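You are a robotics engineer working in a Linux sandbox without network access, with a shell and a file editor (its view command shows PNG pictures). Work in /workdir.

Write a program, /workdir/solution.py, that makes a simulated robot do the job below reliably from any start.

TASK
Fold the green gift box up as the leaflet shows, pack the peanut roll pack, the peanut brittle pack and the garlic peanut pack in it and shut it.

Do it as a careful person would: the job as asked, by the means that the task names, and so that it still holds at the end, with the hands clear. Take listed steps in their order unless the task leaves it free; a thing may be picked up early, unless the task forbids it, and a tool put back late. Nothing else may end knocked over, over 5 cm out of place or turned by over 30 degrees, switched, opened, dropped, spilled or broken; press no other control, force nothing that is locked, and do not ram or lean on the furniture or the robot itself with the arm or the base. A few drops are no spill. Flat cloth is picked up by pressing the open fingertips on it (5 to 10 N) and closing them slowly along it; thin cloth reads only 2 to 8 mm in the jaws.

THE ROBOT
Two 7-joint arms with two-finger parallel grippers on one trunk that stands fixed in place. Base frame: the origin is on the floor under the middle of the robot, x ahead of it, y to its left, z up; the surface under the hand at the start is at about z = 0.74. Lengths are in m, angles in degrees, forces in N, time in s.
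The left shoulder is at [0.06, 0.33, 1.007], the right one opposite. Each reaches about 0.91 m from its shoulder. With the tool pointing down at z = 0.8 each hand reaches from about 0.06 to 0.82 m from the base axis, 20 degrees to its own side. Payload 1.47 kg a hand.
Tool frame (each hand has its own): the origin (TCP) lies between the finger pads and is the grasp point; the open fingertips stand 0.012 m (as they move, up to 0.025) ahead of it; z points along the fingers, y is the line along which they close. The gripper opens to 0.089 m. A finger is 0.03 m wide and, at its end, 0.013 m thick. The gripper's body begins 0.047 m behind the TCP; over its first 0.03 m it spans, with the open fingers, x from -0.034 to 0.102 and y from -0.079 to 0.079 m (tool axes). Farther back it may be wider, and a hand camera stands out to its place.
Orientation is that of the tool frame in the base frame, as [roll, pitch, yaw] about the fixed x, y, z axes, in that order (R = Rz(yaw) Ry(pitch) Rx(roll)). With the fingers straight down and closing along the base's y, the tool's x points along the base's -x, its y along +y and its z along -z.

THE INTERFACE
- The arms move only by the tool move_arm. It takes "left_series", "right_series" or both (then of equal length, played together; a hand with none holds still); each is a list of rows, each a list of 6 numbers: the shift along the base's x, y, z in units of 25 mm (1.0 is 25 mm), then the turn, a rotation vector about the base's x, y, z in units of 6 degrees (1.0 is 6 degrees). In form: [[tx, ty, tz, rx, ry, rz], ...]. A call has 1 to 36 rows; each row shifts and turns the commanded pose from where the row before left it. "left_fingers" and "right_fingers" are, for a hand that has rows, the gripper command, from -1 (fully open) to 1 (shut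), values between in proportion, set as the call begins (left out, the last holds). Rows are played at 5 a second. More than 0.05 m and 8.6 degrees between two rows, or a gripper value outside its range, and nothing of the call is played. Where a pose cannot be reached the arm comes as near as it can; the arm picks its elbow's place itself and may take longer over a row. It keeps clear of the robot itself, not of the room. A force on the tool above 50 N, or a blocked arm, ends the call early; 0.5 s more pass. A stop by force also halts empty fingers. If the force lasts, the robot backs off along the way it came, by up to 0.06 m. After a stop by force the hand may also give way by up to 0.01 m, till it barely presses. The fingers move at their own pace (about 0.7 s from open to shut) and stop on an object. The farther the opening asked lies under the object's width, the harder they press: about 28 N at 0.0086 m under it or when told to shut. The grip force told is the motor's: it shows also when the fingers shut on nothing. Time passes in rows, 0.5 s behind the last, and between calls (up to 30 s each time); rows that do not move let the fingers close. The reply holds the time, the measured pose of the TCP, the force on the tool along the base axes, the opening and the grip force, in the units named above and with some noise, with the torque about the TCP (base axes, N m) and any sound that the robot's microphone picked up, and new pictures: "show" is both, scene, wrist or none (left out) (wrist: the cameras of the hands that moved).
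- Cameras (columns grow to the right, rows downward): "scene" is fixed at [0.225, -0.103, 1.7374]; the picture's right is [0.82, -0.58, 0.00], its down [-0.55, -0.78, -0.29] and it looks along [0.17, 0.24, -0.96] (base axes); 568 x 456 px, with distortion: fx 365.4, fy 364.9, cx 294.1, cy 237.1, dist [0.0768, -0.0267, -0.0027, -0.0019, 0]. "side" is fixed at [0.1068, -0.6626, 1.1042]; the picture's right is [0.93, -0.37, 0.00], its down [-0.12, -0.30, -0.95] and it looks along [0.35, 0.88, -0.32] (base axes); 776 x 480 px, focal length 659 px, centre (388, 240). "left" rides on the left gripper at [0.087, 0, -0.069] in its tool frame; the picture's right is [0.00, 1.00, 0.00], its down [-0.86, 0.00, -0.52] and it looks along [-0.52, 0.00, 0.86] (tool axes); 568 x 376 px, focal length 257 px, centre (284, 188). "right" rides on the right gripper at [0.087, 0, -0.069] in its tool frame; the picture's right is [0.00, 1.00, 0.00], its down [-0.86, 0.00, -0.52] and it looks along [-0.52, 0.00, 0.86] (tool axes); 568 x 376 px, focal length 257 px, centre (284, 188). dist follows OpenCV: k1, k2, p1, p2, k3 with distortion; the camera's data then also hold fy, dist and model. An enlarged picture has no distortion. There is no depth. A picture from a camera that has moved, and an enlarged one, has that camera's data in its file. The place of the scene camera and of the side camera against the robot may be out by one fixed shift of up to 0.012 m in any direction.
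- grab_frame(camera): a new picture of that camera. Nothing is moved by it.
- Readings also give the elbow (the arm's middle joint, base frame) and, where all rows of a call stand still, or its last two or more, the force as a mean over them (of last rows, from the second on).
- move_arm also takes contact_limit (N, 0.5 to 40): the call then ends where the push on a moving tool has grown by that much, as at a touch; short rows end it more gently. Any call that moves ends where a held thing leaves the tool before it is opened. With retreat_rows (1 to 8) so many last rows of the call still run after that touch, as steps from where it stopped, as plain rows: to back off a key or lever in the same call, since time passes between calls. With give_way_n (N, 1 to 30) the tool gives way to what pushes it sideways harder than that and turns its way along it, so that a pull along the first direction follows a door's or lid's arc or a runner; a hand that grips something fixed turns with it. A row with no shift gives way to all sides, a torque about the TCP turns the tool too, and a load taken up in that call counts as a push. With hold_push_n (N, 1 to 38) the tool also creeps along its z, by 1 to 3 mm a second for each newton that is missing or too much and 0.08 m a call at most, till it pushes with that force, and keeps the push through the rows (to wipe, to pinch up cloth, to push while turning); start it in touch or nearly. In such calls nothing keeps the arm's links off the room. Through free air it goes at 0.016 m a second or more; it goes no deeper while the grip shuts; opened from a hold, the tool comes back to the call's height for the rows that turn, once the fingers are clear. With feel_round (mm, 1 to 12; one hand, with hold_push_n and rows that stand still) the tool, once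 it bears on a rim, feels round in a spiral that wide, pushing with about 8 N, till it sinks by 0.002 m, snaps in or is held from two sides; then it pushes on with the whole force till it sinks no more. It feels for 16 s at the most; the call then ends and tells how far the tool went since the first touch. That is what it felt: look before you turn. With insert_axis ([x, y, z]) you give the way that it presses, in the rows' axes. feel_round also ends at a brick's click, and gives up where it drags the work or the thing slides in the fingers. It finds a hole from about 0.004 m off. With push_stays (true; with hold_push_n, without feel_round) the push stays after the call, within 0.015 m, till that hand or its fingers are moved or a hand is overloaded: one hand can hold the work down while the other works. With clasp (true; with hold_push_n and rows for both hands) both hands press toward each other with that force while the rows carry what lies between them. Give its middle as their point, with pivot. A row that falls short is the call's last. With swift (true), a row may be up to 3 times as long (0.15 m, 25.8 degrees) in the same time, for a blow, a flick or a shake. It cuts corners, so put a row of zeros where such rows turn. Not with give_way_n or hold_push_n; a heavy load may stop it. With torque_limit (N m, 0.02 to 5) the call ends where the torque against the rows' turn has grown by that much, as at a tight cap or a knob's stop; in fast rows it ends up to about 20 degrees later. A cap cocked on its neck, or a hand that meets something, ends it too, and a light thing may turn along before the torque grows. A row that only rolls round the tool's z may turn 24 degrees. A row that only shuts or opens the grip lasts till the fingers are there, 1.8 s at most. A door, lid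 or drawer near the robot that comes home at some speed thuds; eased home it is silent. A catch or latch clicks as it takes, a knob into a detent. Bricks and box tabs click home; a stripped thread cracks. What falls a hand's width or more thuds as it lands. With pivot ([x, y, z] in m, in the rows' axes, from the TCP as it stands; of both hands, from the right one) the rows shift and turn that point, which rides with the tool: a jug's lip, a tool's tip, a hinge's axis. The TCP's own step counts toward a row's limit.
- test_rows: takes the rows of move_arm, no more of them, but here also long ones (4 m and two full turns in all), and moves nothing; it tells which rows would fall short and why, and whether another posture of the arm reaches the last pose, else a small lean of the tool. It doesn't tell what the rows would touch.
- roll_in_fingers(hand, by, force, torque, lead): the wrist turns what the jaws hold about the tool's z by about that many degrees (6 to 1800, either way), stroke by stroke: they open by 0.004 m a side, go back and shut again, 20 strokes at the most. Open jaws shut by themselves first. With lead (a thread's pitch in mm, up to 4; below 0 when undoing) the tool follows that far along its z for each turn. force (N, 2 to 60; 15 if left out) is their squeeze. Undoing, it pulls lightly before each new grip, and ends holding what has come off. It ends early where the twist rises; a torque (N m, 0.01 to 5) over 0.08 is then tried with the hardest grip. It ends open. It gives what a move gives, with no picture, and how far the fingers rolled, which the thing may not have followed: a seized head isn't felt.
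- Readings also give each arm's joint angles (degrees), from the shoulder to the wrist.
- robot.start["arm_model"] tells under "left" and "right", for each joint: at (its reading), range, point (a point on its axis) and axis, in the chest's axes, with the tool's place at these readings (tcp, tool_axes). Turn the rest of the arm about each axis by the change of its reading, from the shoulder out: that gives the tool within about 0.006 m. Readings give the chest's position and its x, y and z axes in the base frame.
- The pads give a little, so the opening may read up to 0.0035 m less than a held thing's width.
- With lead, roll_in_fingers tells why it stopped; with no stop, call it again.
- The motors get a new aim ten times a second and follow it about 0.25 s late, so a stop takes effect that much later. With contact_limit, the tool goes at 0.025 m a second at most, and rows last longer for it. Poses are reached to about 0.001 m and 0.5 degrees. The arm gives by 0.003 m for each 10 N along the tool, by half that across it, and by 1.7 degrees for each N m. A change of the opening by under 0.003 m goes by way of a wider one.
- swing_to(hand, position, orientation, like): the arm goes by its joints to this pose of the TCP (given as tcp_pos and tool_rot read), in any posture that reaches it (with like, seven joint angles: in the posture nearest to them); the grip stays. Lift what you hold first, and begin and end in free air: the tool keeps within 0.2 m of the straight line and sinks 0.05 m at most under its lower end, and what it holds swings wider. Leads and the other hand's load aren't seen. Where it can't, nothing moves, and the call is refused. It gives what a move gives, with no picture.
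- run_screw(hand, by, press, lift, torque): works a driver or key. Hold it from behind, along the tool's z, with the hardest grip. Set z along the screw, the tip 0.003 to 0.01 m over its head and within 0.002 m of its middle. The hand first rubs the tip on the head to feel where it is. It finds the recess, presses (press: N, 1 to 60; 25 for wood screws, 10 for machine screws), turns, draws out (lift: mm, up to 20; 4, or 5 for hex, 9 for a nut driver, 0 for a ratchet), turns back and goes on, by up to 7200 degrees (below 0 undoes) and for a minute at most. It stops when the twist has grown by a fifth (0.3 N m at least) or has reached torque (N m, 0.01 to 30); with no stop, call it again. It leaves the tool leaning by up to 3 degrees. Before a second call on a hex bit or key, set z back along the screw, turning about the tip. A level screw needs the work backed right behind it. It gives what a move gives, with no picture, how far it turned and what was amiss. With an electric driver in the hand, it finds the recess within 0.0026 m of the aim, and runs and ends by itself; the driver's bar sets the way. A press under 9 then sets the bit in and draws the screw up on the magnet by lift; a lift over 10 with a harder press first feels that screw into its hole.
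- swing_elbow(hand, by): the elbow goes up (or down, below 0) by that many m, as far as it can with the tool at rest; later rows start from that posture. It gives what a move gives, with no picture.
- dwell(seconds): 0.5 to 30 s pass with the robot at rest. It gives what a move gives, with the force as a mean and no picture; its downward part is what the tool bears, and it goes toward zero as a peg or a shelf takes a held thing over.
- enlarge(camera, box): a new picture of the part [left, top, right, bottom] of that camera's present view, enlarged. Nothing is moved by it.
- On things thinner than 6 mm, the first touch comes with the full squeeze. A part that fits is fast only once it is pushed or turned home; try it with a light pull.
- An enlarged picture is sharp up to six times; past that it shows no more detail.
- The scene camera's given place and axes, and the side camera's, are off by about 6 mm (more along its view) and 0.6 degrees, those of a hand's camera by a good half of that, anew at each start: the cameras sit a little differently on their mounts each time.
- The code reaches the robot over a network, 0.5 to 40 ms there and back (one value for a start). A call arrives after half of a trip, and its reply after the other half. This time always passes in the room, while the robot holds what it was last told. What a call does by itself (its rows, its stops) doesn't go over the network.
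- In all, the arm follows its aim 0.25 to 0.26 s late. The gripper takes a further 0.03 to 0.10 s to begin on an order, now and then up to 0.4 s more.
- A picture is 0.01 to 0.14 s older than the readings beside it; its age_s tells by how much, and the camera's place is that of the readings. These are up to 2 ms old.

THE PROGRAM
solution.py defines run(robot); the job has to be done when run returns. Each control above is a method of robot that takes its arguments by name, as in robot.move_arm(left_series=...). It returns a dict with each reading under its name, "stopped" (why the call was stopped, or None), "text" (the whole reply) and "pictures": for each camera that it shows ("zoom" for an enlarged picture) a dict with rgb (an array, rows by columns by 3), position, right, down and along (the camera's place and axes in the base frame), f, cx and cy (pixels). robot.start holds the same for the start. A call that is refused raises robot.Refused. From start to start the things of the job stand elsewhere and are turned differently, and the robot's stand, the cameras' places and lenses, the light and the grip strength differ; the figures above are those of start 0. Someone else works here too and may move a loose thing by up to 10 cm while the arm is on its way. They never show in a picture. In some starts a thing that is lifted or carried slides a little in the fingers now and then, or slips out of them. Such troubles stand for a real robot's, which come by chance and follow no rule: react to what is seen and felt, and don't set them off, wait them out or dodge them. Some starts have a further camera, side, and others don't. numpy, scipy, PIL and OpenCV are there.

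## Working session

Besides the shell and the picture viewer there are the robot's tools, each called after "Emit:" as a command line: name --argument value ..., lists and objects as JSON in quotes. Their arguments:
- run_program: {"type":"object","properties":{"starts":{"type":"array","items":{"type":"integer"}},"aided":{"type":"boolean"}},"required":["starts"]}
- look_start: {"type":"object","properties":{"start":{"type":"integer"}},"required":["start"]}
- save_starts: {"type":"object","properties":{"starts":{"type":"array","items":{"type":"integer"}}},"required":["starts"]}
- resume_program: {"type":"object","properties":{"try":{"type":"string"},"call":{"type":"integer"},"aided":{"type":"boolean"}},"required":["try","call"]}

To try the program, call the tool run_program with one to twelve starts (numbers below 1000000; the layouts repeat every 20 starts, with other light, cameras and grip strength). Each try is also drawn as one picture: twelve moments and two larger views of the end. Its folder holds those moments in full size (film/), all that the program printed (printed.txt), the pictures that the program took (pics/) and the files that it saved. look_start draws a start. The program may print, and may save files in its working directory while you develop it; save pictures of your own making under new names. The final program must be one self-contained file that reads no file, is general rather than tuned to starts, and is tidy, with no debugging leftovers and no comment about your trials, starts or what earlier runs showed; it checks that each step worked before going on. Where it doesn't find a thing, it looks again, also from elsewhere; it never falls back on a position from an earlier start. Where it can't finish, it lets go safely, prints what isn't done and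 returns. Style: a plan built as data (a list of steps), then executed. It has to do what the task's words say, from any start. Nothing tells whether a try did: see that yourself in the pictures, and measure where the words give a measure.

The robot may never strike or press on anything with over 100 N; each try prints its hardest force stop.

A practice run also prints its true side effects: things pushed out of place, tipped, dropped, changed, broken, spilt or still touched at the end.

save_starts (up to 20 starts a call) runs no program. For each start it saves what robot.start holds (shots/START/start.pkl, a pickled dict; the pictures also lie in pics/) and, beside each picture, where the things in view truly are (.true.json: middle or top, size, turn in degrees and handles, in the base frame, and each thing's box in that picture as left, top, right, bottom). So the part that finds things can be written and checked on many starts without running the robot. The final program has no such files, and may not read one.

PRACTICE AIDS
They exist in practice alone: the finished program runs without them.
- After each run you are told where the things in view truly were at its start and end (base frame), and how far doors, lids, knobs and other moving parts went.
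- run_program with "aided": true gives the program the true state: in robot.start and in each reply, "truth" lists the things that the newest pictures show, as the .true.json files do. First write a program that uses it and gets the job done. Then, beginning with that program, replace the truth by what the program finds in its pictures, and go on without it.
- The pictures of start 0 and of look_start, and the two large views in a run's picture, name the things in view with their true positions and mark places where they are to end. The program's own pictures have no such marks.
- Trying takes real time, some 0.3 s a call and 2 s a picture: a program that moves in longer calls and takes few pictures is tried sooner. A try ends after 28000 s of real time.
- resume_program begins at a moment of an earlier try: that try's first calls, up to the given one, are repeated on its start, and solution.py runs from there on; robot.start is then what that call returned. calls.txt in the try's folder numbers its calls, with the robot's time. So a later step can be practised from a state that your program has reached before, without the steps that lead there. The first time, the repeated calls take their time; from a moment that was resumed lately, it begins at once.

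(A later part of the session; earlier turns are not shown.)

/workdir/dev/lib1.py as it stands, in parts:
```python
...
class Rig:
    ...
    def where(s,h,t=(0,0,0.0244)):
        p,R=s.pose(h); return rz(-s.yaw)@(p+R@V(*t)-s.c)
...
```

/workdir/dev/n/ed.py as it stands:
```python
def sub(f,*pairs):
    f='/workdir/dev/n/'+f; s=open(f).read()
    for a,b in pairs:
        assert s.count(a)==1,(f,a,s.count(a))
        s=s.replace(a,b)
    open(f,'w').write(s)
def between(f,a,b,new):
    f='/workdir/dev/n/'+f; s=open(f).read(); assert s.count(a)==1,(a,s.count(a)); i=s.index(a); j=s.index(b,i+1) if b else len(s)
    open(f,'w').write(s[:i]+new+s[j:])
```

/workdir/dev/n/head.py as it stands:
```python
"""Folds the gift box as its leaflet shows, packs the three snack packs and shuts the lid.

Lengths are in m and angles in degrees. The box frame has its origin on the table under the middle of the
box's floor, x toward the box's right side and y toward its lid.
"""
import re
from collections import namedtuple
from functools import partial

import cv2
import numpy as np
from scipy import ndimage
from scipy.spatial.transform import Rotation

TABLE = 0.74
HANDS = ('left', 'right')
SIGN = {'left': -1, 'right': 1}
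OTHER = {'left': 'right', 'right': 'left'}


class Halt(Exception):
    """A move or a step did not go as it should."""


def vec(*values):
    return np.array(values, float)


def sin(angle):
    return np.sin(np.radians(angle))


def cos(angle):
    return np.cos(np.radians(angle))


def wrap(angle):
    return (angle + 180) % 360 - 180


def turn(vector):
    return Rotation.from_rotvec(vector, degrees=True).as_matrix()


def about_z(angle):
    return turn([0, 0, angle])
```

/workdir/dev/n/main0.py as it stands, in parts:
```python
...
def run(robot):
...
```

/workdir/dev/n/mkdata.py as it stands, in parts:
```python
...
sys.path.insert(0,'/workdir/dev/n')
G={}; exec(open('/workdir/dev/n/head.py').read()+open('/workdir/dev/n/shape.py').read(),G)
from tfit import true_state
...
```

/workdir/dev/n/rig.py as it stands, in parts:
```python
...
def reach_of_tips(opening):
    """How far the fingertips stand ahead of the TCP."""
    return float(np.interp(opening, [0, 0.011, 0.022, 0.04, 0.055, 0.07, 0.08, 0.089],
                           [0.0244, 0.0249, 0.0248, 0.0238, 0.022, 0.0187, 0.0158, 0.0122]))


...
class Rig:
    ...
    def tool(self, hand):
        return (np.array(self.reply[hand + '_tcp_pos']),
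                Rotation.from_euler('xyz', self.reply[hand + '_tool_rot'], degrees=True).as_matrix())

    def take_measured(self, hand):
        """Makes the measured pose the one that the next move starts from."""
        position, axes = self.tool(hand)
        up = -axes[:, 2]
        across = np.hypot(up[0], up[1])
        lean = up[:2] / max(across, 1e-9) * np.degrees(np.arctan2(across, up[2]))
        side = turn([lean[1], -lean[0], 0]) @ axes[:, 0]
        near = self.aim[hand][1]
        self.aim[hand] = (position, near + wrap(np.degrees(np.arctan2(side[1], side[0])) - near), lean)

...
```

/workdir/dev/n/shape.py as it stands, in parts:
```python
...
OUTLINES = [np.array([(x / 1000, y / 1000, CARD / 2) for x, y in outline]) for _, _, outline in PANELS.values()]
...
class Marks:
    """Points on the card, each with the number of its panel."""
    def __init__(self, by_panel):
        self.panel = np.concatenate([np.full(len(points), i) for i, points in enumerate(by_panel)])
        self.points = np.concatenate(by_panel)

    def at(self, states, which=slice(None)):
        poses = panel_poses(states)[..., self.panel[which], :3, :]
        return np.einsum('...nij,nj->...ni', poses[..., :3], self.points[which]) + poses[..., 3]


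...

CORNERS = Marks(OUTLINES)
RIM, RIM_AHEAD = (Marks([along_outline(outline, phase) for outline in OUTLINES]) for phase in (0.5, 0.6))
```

```bash
cd /workdir/dev/n; cat > sight.py <<'E'
# ---------------------------------------------------------------- seeing

CAMERA_DOUBT = vec(0.003, 0.003, 0.003, 0.4, 0.4, 0.4)


def ramp(value, low, high):
    return np.clip((value - low) / (high - low), 0, 1)


def sample(image, pixels):
    flat = pixels.reshape(-1, 2)
    return ndimage.map_coordinates(image, [flat[:, 1], flat[:, 0]], order=1, mode='nearest').reshape(pixels.shape[:-1])


def fill(image, polygon):
    cv2.fillPoly(image, [np.round(16 * np.clip(polygon, -5e3, 5e3)).astype(np.int32)], 1, shift=4)


class View:
    """A picture of a hand's camera; `error` is how that camera sits on its mount: a shift and a turn."""

    def __init__(self, hand, picture, tool, opening, error):
        self.hand, self.error = hand, error
        self.position, self.focal = np.array(picture['position']), picture['f']
        self.axes = np.array([picture['right'], picture['down'], picture['along']])
        self.middle = vec(picture['cx'], picture['cy']) - 0.5
        self.colours = cv2.GaussianBlur(picture['rgb'].astype(np.float32), (0, 0), 0.7)
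        red, green, blue = np.moveaxis(self.colours, 2, 0)
        total = red + green + blue + 10
        self.tint = green - red
        self.green = ramp(self.tint / total, 0.03, 0.08) * ramp((green - blue) / total, 0, 0.04)
        self.clear = self._clear_of_fingers(tool, opening)
        self.evidence = cv2.resize(np.where(self.clear, 2 * self.green - 1, self.green), None, fx=0.5, fy=0.5,
                                   interpolation=cv2.INTER_AREA)

    def _clear_of_fingers(self, tool, opening):
        hidden = np.zeros(self.green.shape, np.uint8)
        for side in (-1, 1):
            finger = [(x, side * (opening / 2 + y), z) for x in (-0.018, 0.018) for y, z in (
                (-0.004, reach_of_tips(opening) + 0.003), (0.016, reach_of_tips(opening) + 0.003),
                (-0.004, -0.03), (0.018, -0.015), (0.04, -0.03))]
            fill(hidden, cv2.convexHull(self.pixels(tool[0] + np.array(finger) @ tool[1].T).astype(np.float32))[:, 0])
        hidden[[0, 1, -2, -1]] = hidden[:, [0, 1, -2, -1]] = 1
        return 1 - hidden

    def pixels(self, points, error=None):
        error = self.error if error is None else error
        seen = (points - self.position) @ (turn(error[3:]) @ self.axes).T + error[:3]
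        return self.middle + self.focal * seen[..., :2] / np.maximum(seen[..., 2:], 0.01)

    def silhouette(self, corners, scale):
        image = np.zeros((int(self.green.shape[0] * scale), int(self.green.shape[1] * scale)), np.uint8)
        for polygon in np.split((corners + 0.5) * scale - 0.5, CORNERS.breaks):
            fill(image, polygon)
        return image

    def overlap(self, states):
        """For each state, the green pixels less the other ones that the box would cover."""
        return np.array([4 * cv2.sumElems(self.evidence * self.silhouette(corners, 0.5))[0]
                         for corners in self.pixels(CORNERS.at(states))])

    def outline(self, state, reach):
        """The marks of the rim that lie on the silhouette, the way out at each, and where the green ends there."""
        pixels = self.pixels(RIM.at(state))
        ahead = self.pixels(RIM_AHEAD.at(state)) - pixels
        length = np.linalg.norm(ahead, axis=1, keepdims=True)
        out = ahead[:, ::-1] * (1, -1) / np.maximum(length, 1e-9)
        cover = self.silhouette(self.pixels(CORNERS.at(state)), 4)

        def across(image, steps, scale=1):
            return sample(image, (pixels[:, None] + np.asarray(steps)[:, None] * out[:, None] + 0.5) * scale - 0.5)

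        out = out * np.where(across(cover, [2], 4) > 0, -1, 1)
        which = np.flatnonzero((across(cover, [0.5, 1.5, 3, 4.5], 4).max(axis=1) == 0) & (length[:, 0] > 0.1)
                               & (across(cover, [-1, -2.5], 4).min(axis=1) > 0)
                               & (across(self.clear, [-2, 3]).min(axis=1) > 0))
        pixels, out = pixels[which], out[which]
        steps = np.arange(-reach - 2, reach + 2.1, 0.5)
        green = across(self.green, steps)
        drop = np.minimum(green[:, :-8], green[:, 2:-6]) - np.maximum(green[:, 7:-1], green[:, 8:])
        best = np.argmax(drop - 0.03 * np.abs(steps[4:-4]), axis=1)
        found = drop[np.arange(len(best)), best] > 0.6
        pixels = pixels + steps[4 + best][:, None] * out
        steps = np.arange(-2.5, 2.6, 0.5)
        slope = np.maximum(-np.diff(across(self.tint, steps), axis=1), 1e-6) ** 2
        pixels = pixels + (slope @ (steps[1:] - 0.25) / slope.sum(axis=1))[:, None] * out
        return which, out, pixels, found


def rough_fit(views, state, expected, doubt):
    """Turns one hinge at a time, and shifts the box, so that its silhouettes cover the most green."""
    def best(states):
        strange = np.minimum(((states - expected) / doubt) ** 2, 9).sum(axis=1)
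        return states[np.argmax(sum(view.overlap(states) for view in views) - 20 * strange)]

    def varied(i, values):
        states = np.tile(state, (len(values), 1))
        states[:, i] = values
        return best(states)

    for span in (1, 0.4):
        for i in (0, 1, 2, 0, 1):
            state = varied(i, state[i] + span * np.linspace(-1, 1, 11) * (15 if i == 2 else 0.025))
        for i in 3 + np.flatnonzero(doubt[3:] > 4):
            state = varied(i, np.r_[state[i], np.arange(-24, 125, 8)] if span == 1 else state[i] + np.arange(-16, 17, 4))
    return state


def fine_fit(views, state, expected, doubt, calibrate=False):
    """Draws the silhouettes onto the edges of the green; returns the state and the share of them that it explains.

    With `calibrate`, the errors of the cameras are fitted too.
    """
    size = len(state)
    errors = {view.hand: view.error for view in views} if calibrate else {}
    values = np.concatenate([state, *errors.values()])
    expected = np.concatenate([expected, np.zeros(6 * len(errors))])
    doubt = np.concatenate([doubt, np.tile(CAMERA_DOUBT, len(errors))])
    nudge = np.r_[1e-4, 1e-4, np.full(size - 2, 0.05), np.tile(CAMERA_DOUBT / 20, len(errors))]
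    for reach, spread in ((10, 5), (8, 3), (6, 2), (4, 1.2), (3, 0.8), (3, 0.8), (3, 0.8)):
        rows, gaps, marks = [], [], 0
        for view in views:
            which, out, edge, found = view.outline(values[:size], reach)
            marks += len(which)
            which, out, edge = which[found], out[found], edge[found]
            points = RIM.at(values[:size] + np.r_[np.zeros((1, size)), np.diag(nudge[:size])], which)
            offsets = np.sum((view.pixels(points) - edge) * out, axis=-1)
            row = np.zeros((len(which), len(values)))
            row[:, :size] = (offsets[1:] - offsets[0]).T
            for k, step in enumerate(np.diag(CAMERA_DOUBT / 20) if calibrate else []):
                column = size + 6 * list(errors).index(view.hand) + k
                row[:, column] = np.sum((view.pixels(points[0], view.error + step) - edge) * out, axis=1) - offsets[0]
            rows.append(row / nudge)
            gaps.append(offsets[0])
        rows, gaps = np.concatenate(rows), np.concatenate(gaps)
        trust = 0.5 / (1 + (gaps / spread) ** 2) ** 2
        pull = 1 / (doubt ** 2 + (values - expected) ** 2 / 4)
        values = values - np.linalg.solve(rows.T @ (rows * trust[:, None]) + np.diag(pull),
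                                          rows.T @ (trust * gaps) + pull * (values - expected))
        for error, fitted in zip(errors.values(), values[size:].reshape(-1, 6)):
            error[:] = fitted
    return values[:size], np.count_nonzero(np.abs(gaps) < 1.5) / max(marks, 60)


def likely_places(views, state):
    """Tries the box all over the table and returns the few places where most of it would be green."""
    shape = INSIDE.at(np.r_[0, 0, 0, state[3:]])
    grid = np.array([(x, y) for x in np.arange(0.24, 0.75, 0.02) for y in np.arange(-0.25, 0.55, 0.02)])
    places, scores = [], []
    for yaw in range(-180, 180, 10):
        points = np.c_[grid, np.zeros(len(grid))][:, None] + shape @ about_z(yaw).T
        score = sum(sample(view.evidence, view.pixels(points) / 2).sum(axis=1) for view in views)
        places.append(np.r_[grid[np.argmax(score)], yaw, state[3:]])
        scores.append(score.max())
    peaks = np.flatnonzero(scores == ndimage.maximum_filter1d(scores, 5, mode='wrap'))
    return [places[i] for i in sorted(peaks, key=lambda i: -scores[i])[:3]]


E
python3 - <<'E'
import sys; sys.path.insert(0,'/workdir/dev/n')
from ed import *
sub('shape.py',("        self.points = np.concatenate(by_panel)\n","        self.points = np.concatenate(by_panel)\n        self.breaks = np.cumsum([len(points) for points in by_panel])[:-1]\n"),
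("CORNERS = Marks(OUTLINES)\n","CORNERS = Marks(OUTLINES)\nINSIDE = Marks([0.3 * outline.mean(axis=0) + 0.7 * outline for outline in OUTLINES])\n"))
E
cat > vt.py <<'E'
# dev: offline vision tests
import sys,glob,pickle,time,numpy as np,cv2
D='/workdir/dev/n/'
exec(''.join(open(D+f).read() for f in ('head.py','rig.py','shape.py','sight.py')))
np.set_printoptions(precision=1,suppress=True,linewidth=220)
TR=pickle.load(open(D+'truth.pk','rb'))
def views_of(f,err):
    d=pickle.load(open(f,'rb')); H=d.get('hands',HANDS)
    return [View(h,p,d['tools'][h],d['open'][h],err[h]) for h,p in zip(H,d['pics'])]
def draw(v,state,reach=3,k=2):
    im=cv2.resize(np.clip(v.colours,0,255).astype('u1')[...,::-1],None,fx=k,fy=k,interpolation=cv2.INTER_CUBIC)
    c,_=cv2.findContours(1-v.clear,cv2.RETR_LIST,cv2.CHAIN_APPROX_SIMPLE); cv2.polylines(im,[a*k for a in c],True,(255,200,0),1)
    for poly in np.split((v.pixels(CORNERS.at(state))+.5)*k-.5,CORNERS.breaks): cv2.polylines(im,[np.round(poly*16).astype('i4')],True,(255,0,255),1,cv2.LINE_AA,4)
    w,o,e,fo=v.outline(state,reach); p=v.pixels(RIM.at(state))[w]
    for a,b,g in zip(e,p,fo): cv2.circle(im,tuple(np.round((((a if g else b)+.5)*k-.5)*16).astype(int).tolist()),24,(0,255,255) if g else (0,0,255),-1,cv2.LINE_AA,4)
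    return im
FLAT=np.r_[1,1,90,np.full(16,0.3)]
def calib(run,verbose=True):
    err={h:np.zeros(6) for h in HANDS}; fs=sorted(glob.glob(run+'/k*survey*.pkl'))
    V=[v for f in fs for v in views_of(f,err)]
    t=time.time(); s=likely_places(V,np.zeros(19))[0]; t1=time.time()
    s=rough_fit(V,s,s,FLAT); t2=time.time(); s0=s.copy(); s0[3:]=0
    s,q=fine_fit(V,s,s0,FLAT,True); s,q=fine_fit(V,s,s0,FLAT,True); T=TR[fs[0]][0]
    if verbose: print(run.split('/')[-1],'err',(s-T)[:2]*1000,round(wrap(s[2]-T[2]),2),'q %.2f'%q,*[np.r_[e[:3]*1000,e[3:]*10] for e in err.values()],'t %.1f %.1f %.1f'%(t1-t,t2-t1,time.time()-t2))
    return err,V,s
E
cat > /tmp/a.py <<'E'
exec(open('/workdir/dev/n/vt.py').read())
for r in sorted(glob.glob('/workdir/runs/04[3-8]*')): err,V,s=calib(r)
cv2.imwrite('/workdir/v/m.png',np.vstack([np.hstack([draw(v,s) for v in V[i:i+2]]) for i in (0,2)]))
E
python3 /tmp/a.py
```

```text
043_start2 err [-0.3  0.6] -0.01 q 0.99 [ 0.8  2.1 -1.4 -1.6 -0.6 -4.3] [ -2.    1.6 -11.   -2.9  -1.7   2.8] t 1.1 0.2 0.5
043_start5 err [0.  0.5] 0.03 q 1.00 [-0.1  1.3  2.3 -0.9  4.  -3.2] [ 1.2 -2.8 -0.6  1.1  3.7 -1.5] t 1.4 0.1 0.4
043_start9 err [-0.7  0.3] -0.02 q 0.99 [-0.3  0.8  2.8 -0.1 -2.   1.7] [ 0.  -0.3 -3.4  0.9  2.8 -3.5] t 1.0 0.1 0.3
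044_start19 err [ 0.9 -1.4] 0.08 q 0.99 [-2.7 -0.4  0.7  1.2 -1.7  0.1] [ 0.7  0.4  6.   3.3 -2.7  2.3] t 1.1 0.1 0.3
044_start5 err [0.  0.5] -0.04 q 1.00 [-0.2  1.4  2.3 -0.7  4.4 -3.9] [ 1.1 -2.8 -0.9  1.   4.3 -2.6] t 1.4 0.1 0.4
044_start9 err [-0.7  0.1] -0.03 q 0.99 [-0.5  0.6  3.   0.  -1.7  1.2] [ 0.3 -0.8 -3.4  0.8  2.1 -3.5] t 1.0 0.1 0.4
045_start19 err [ 0.8 -1.2] -0.01 q 0.99 [-2.1 -0.5  0.7  1.1 -2.  -0.8] [ 0.8 -0.3  5.7  3.5 -2.2  1.2] t 1.0 0.1 0.3
045_start5 err [-0.1  0.5] -0.04 q 1.00 [ 0.1  1.1  2.5 -1.1  4.2 -4.2] [ 1.6 -2.9 -0.7  1.1  3.7 -2.4] t 1.1 0.1 0.4
045_start9 err [-0.6  0.2] 0.03 q 0.99 [-0.5  0.1  2.8 -0.6 -2.   1.7] [ 0.3 -0.3 -2.9  0.8  1.3 -2.4] t 1.1 0.1 0.4
046_start17 err [ 64.1 -31.2] 97.31 q 0.14 [ 0.3 -0.5 14.9  0.1  0.1  0.2] [ 0.3  1.2 -2.2 -0.2  2.2 -2.8] t 1.1 0.1 0.3
046_start5 err [-0.   0.6] -0.04 q 1.00 [ 0.1  1.2  2.3 -1.1  4.1 -4.2] [ 1.6 -2.9 -0.9  1.1  4.  -2.4] t 1.1 0.1 0.4
046_start8 err [-11.8  76.8] -105.46 q 0.10 [ 0.4 -0.1 -2.4  0.7 -0.7 -0.1] [ 0.4 -0.2 -3.1 -0.1  1.6  6.6] t 1.0 0.1 0.3
047_start19 err [-9.1 70.3] -99.89 q 0.10 [-0.8 -0.5 -1.6  0.9 -1.1 -1. ] [ 0.  -0.4  0.2  0.4  0.8 -3.4] t 1.0 0.1 0.3
047_start5 err [0.1 0.5] 0.05 q 1.00 [ 0.1  1.1  2.4 -1.2  3.7 -3.3] [ 1.1 -3.3 -0.6  0.7  4.2 -1.4] t 1.1 0.1 0.4
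047_start8 err [-14.4  79.2] -105.43 q 0.10 [ 1.2 -0.8 -3.9  1.8  0.9  0.4] [ 0.1  1.5 -5.9 -1.8  1.4  2.8] t 1.2 0.1 0.5
048_start19 err [-11.5  69.8] -97.88 q 0.12 [-1.  -0.5 -4.3  1.3 -0.7 -1.4] [-0.3  0.3  1.3 -0.2  1.  -6.6] t 1.4 0.2 0.5
048_start5 err [0.  0.5] 0.02 q 1.00 [ 0.   1.2  2.3 -1.1  3.8 -3.6] [ 1.  -3.3 -0.8  0.8  4.4 -1.8] t 1.5 0.1 0.4
048_start8 err [-12.1  77.1] -105.6 q 0.09 [ 0.5  0.1 -3.1  0.6 -0.5  0.2] [-0.1  1.6 -5.7 -1.5  1.1  2.6] t 1.2 0.1 0.4
```

View /workdir/v/m.png

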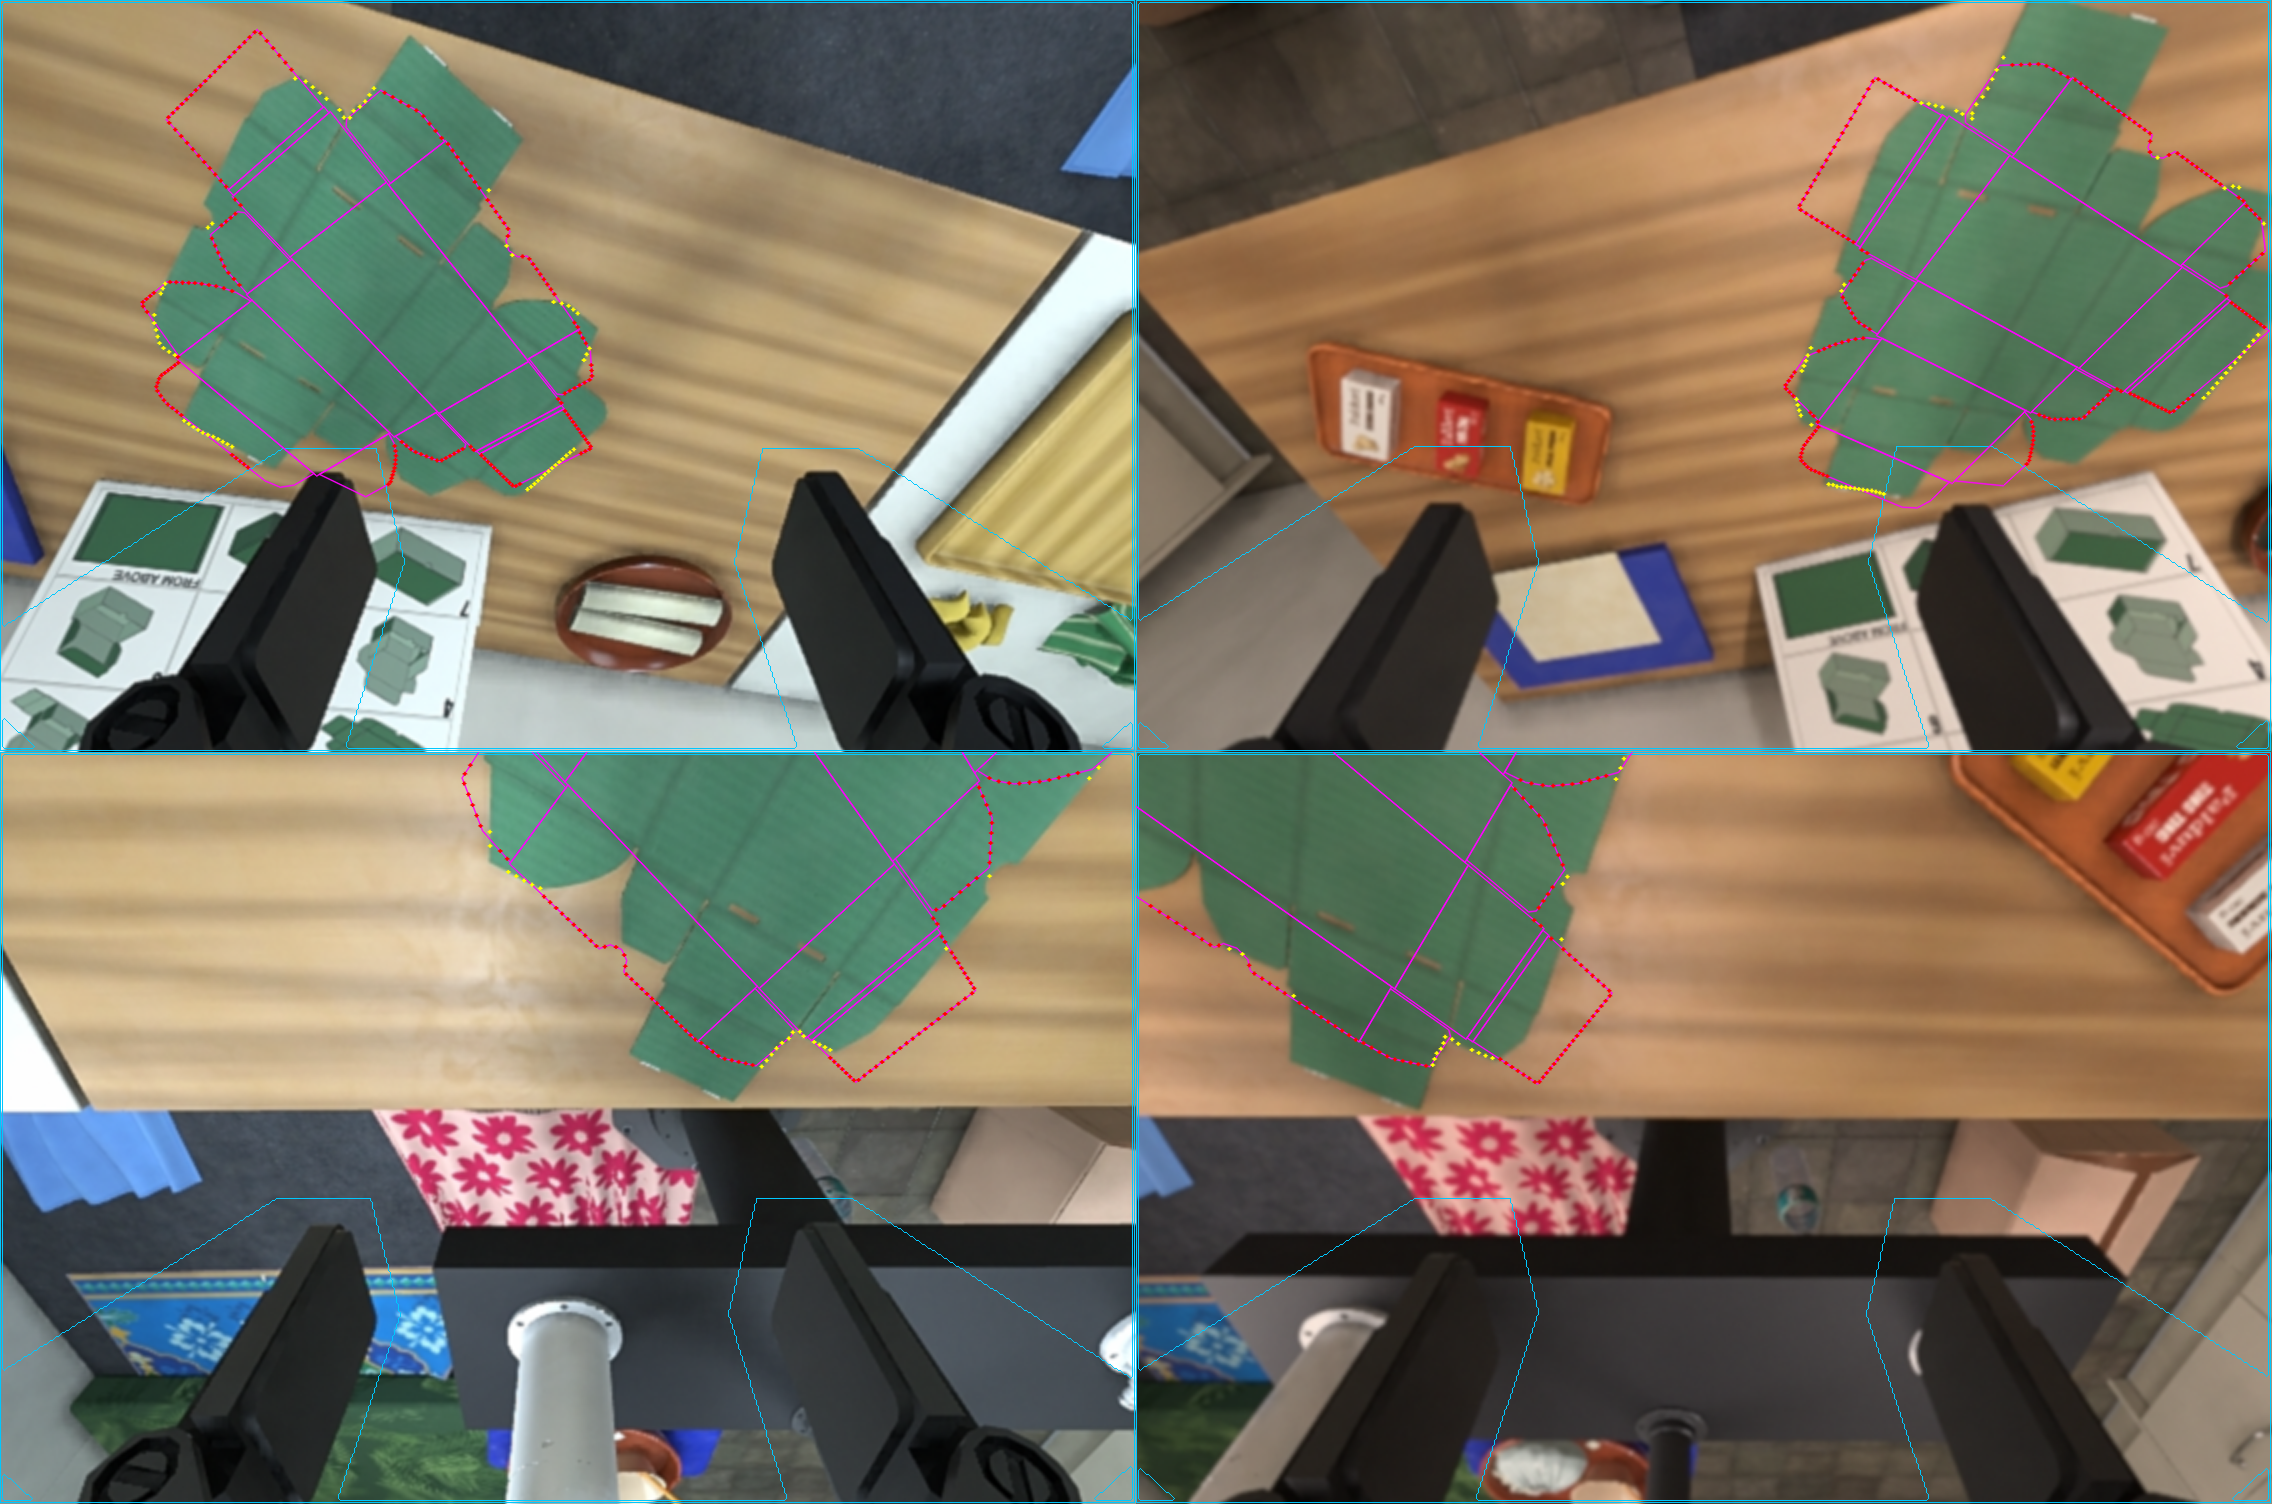

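```bash
cd /workdir/dev/n; python3 - <<'E'
import sys; sys.path.insert(0,'/workdir/dev/n')
from ed import *
sub('sight.py',("vec(0.003, 0.003, 0.003, 0.4, 0.4, 0.4)","vec(0.003, 0.003, 0.007, 0.4, 0.4, 0.4)"))
between('sight.py','def likely_places',None,'''def likely_places(views, state):
    """Tries the box all over the table and returns the few places where it would cover the most green."""
    shape = INSIDE.at(np.r_[0, 0, 0, state[3:]])
    grid = np.array([(x, y, 0) for x in np.arange(0.24, 0.75, 0.015) for y in np.arange(-0.25, 0.55, 0.015)])
    places = []
    for yaw in range(-180, 180, 10):
        points = grid[:, None] + shape @ about_z(yaw).T
        greens = sum(sample(view.evidence, view.pixels(points) / 2).sum(axis=1) for view in views)
        places.append(np.r_[grid[np.argmax(greens), :2], yaw, state[3:]])
    scores = sum(view.overlap(np.array(places)) for view in views)
    peaks = np.flatnonzero(scores == ndimage.maximum_filter1d(scores, 5, mode='wrap'))
    return [places[i] for i in sorted(peaks, key=lambda i: -scores[i])[:4]]


def best_fit(views, guesses, doubt, calibrate=False):
    """The fit that explains the pictures best, begun from each of the guesses, and the share that it explains."""
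    fits = []
    for guess in guesses:
        state = rough_fit(views, guess, guess, doubt)
        state, share = fine_fit(views, state, guess, doubt)
        fits.append((sum(view.overlap(state[None])[0] for view in views) * (1 + 0.2 * share), state, share, guess))
    _, state, share, guess = max(fits, key=lambda fit: fit[0])
    return fine_fit(views, state, guess, doubt, True) if calibrate else (state, share)


''')
sub('shape.py',("0.3 * outline.mean(axis=0) + 0.7 * outline for outline in OUTLINES","0.2 * outline.mean(axis=0) + 0.8 * outline for outline in OUTLINES"))
between('vt.py','    t=time.time(); s=likely','    if verbose','''    t=time.time(); C=likely_places(V,np.zeros(19)); t1=t2=time.time()
    s,q=best_fit(V,C,FLAT,True); T=TR[fs[0]][0]
''')
E
cat > /tmp/a.py <<'E'
exec(open('/workdir/dev/n/vt.py').read())
CAL={}
for r in sorted(glob.glob('/workdir/runs/04[3-8]*')): err,V,s=calib(r); CAL[r]=err
pickle.dump(CAL,open('/tmp/cal.pk','wb'))
cv2.imwrite('/workdir/v/m.png',np.hstack([draw(v,s,k=3)[:800,200:1200] for v in V[:1]]))
E
python3 /tmp/a.py
```

```text
043_start2 err [-0.3  0.6] -0.02 q 0.99 [ 0.7  2.  -1.4 -1.7 -0.6 -4.3] [ -2.    1.4 -11.1  -3.1  -1.7   2.8] t 3.3 0.0 2.3
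043_start5 err [0.  0.5] 0.03 q 1.00 [-0.1  1.4  2.4 -0.8  4.  -3.2] [ 1.2 -2.8 -0.6  1.1  3.7 -1.5] t 3.1 0.0 1.1
043_start9 err [-0.7  0.3] -0.02 q 0.99 [-0.2  0.8  2.9 -0.1 -2.1  1.7] [ 0.1 -0.3 -3.5  0.9  2.8 -3.5] t 2.3 0.0 1.0
044_start19 err [ 0.9 -1.4] 0.09 q 0.99 [-2.6 -0.3  0.8  1.2 -1.9  0.1] [ 0.6  0.4  6.1  3.4 -2.6  2.3] t 2.6 0.0 2.4
044_start5 err [0.  0.5] -0.04 q 1.00 [-0.1  1.5  2.4 -0.7  4.3 -3.8] [ 1.1 -2.8 -0.9  1.1  4.3 -2.6] t 3.8 0.0 1.1
044_start9 err [-0.7  0.1] -0.03 q 0.99 [-0.4  0.6  3.1 -0.  -1.7  1.2] [ 0.3 -0.8 -3.4  0.7  2.1 -3.5] t 2.8 0.0 1.6
045_start19 err [ 0.8 -1.2] -0.01 q 0.99 [-1.9 -0.5  0.8  1.2 -2.2 -0.8] [ 0.8 -0.2  5.9  3.5 -2.1  1.2] t 2.8 0.0 1.8
045_start5 err [-0.1  0.5] -0.04 q 1.00 [ 0.1  1.2  2.5 -1.   4.1 -4.2] [ 1.6 -2.9 -0.7  1.1  3.7 -2.5] t 4.3 0.0 2.7
045_start9 err [-0.6  0.2] 0.03 q 0.99 [-0.4  0.1  2.9 -0.5 -2.1  1.7] [ 0.4 -0.3 -3.   0.8  1.3 -2.4] t 3.4 0.0 1.4
046_start17 err [-0.4  0.2] 0.03 q 0.98 [ 1.  -2.5  8.2 -3.1  0.9 -0.8] [ 0.1  0.7  0.  -0.5  0.9 -1.4] t 3.4 0.0 1.7
046_start5 err [-0.   0.6] -0.04 q 1.00 [ 0.1  1.2  2.4 -1.   4.1 -4.2] [ 1.6 -2.9 -0.9  1.1  4.  -2.4] t 2.6 0.0 1.3
046_start8 err [0.3 0.5] 0.05 q 0.99 [ 1.3  0.3 -4.4  3.7  1.7 -0.9] [ 1.1  4.2 -9.4 -0.4  1.   0.2] t 2.3 0.0 1.0
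047_start19 err [ 0.9 -1. ] 0.06 q 0.99 [-2.3 -0.7  0.6  1.1 -1.9 -0.3] [ 0.7  0.3  6.3  3.5 -2.4  1.9] t 3.0 0.0 1.4
047_start5 err [0.1 0.5] 0.05 q 1.00 [ 0.2  1.2  2.5 -1.1  3.7 -3.3] [ 1.2 -3.3 -0.6  0.8  4.2 -1.4] t 2.4 0.0 1.3
047_start8 err [0.6 0.4] 0.13 q 0.99 [ 1.2  0.4 -4.8  3.8  1.6 -0. ] [ 1.4  4.4 -9.7 -0.6  0.2  0.8] t 3.2 0.0 1.6
048_start19 err [ 0.8 -1.2] 0.04 q 0.99 [-2.1 -0.7  0.8  1.2 -2.2 -0.5] [ 0.5  0.2  6.1  3.4 -2.4  1.8] t 2.5 0.0 1.1
048_start5 err [0.  0.5] 0.02 q 1.00 [ 0.   1.3  2.4 -1.   3.8 -3.6] [ 1.  -3.3 -0.8  0.8  4.4 -1.9] t 2.6 0.0 1.4
048_start8 err [0.7 0.4] 0.12 q 0.99 [ 1.2  0.5 -4.8  3.8  1.5  0. ] [  1.    5.  -10.1  -0.1   1.    0.1] t 2.8 0.0 1.0
```

View /workdir/v/m.png

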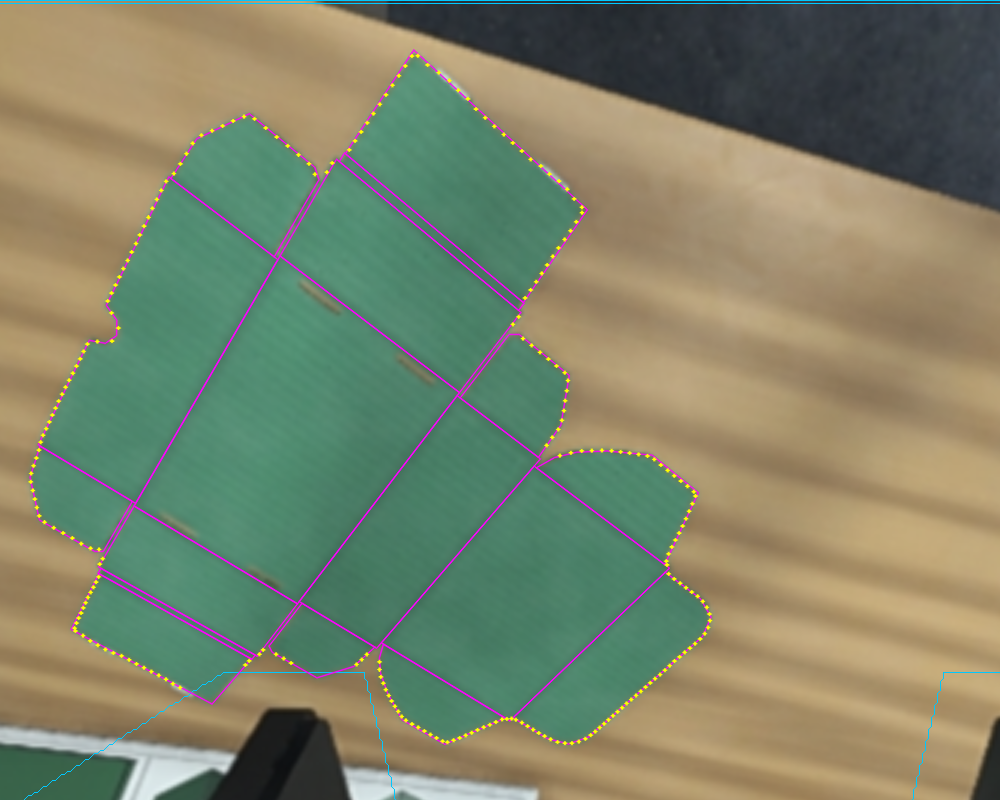

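```bash
cd /workdir/dev/n; cat > /tmp/b.py <<'E'
exec(open('/workdir/dev/n/vt.py').read())
CAL=pickle.load(open('/tmp/cal.pk','rb')); pts=[]
for r,err in CAL.items():
    if '_start5' in r and '048' not in r: continue
    for f in sorted(glob.glob(r+'/k*survey*.pkl')+glob.glob(r+'/k*place_A.pkl')):
        if f not in TR: continue
        V=views_of(f,err); s=TR[f][0].copy(); s[3:]=0; s,q=fine_fit(V,s,s,FLAT)
        for v in V:
            w,o,e,fo=v.outline(s,4); A=turn(v.error[3:])@v.axes; pos=v.position-A.T@v.error[:3]
            d=np.c_[(e[fo]-v.middle)/v.focal,np.ones(fo.sum())]@A; P=pos+d*((TABLE+.0015-pos[2])/d[:,2:])
            pts.append((P-[s[0],s[1],0])@about_z(s[2]))
P=np.concatenate(pts)[:,:2]*1000; P[:,0]=abs(P[:,0]); k=5
im=np.full((400*k,230*k,3),255,'u1'); tf=lambda p:np.c_[(p[:,0]+5)*k,(280-p[:,1])*k]
for x in range(0,230,10): im[:,(x+5)*k:(x+5)*k+1]=225; cv2.putText(im,str(x),((x+5)*k,10),0,.35,(0,0,0))
for y in range(-110,280,10): im[(280-y)*k]=225; cv2.putText(im,str(y),(0,(280-y)*k),0,.35,(0,0,0))
for o in OUTLINES: cv2.polylines(im,[np.round(tf(o*1000)*16).astype('i4')],True,(0,0,255),1,cv2.LINE_AA,4)
for a in tf(P).round().astype(int):
    if 0<=a[1]<2000 and a[0]<1150: im[a[1],a[0]]=(im[a[1],a[0]]*[.6,.4,.3]).astype('u1')
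cv2.imwrite('/workdir/v/m.png',np.hstack([im[:1000,:800],im[1000:]]))
E
python3 /tmp/b.py
```

```text
(no output)
```

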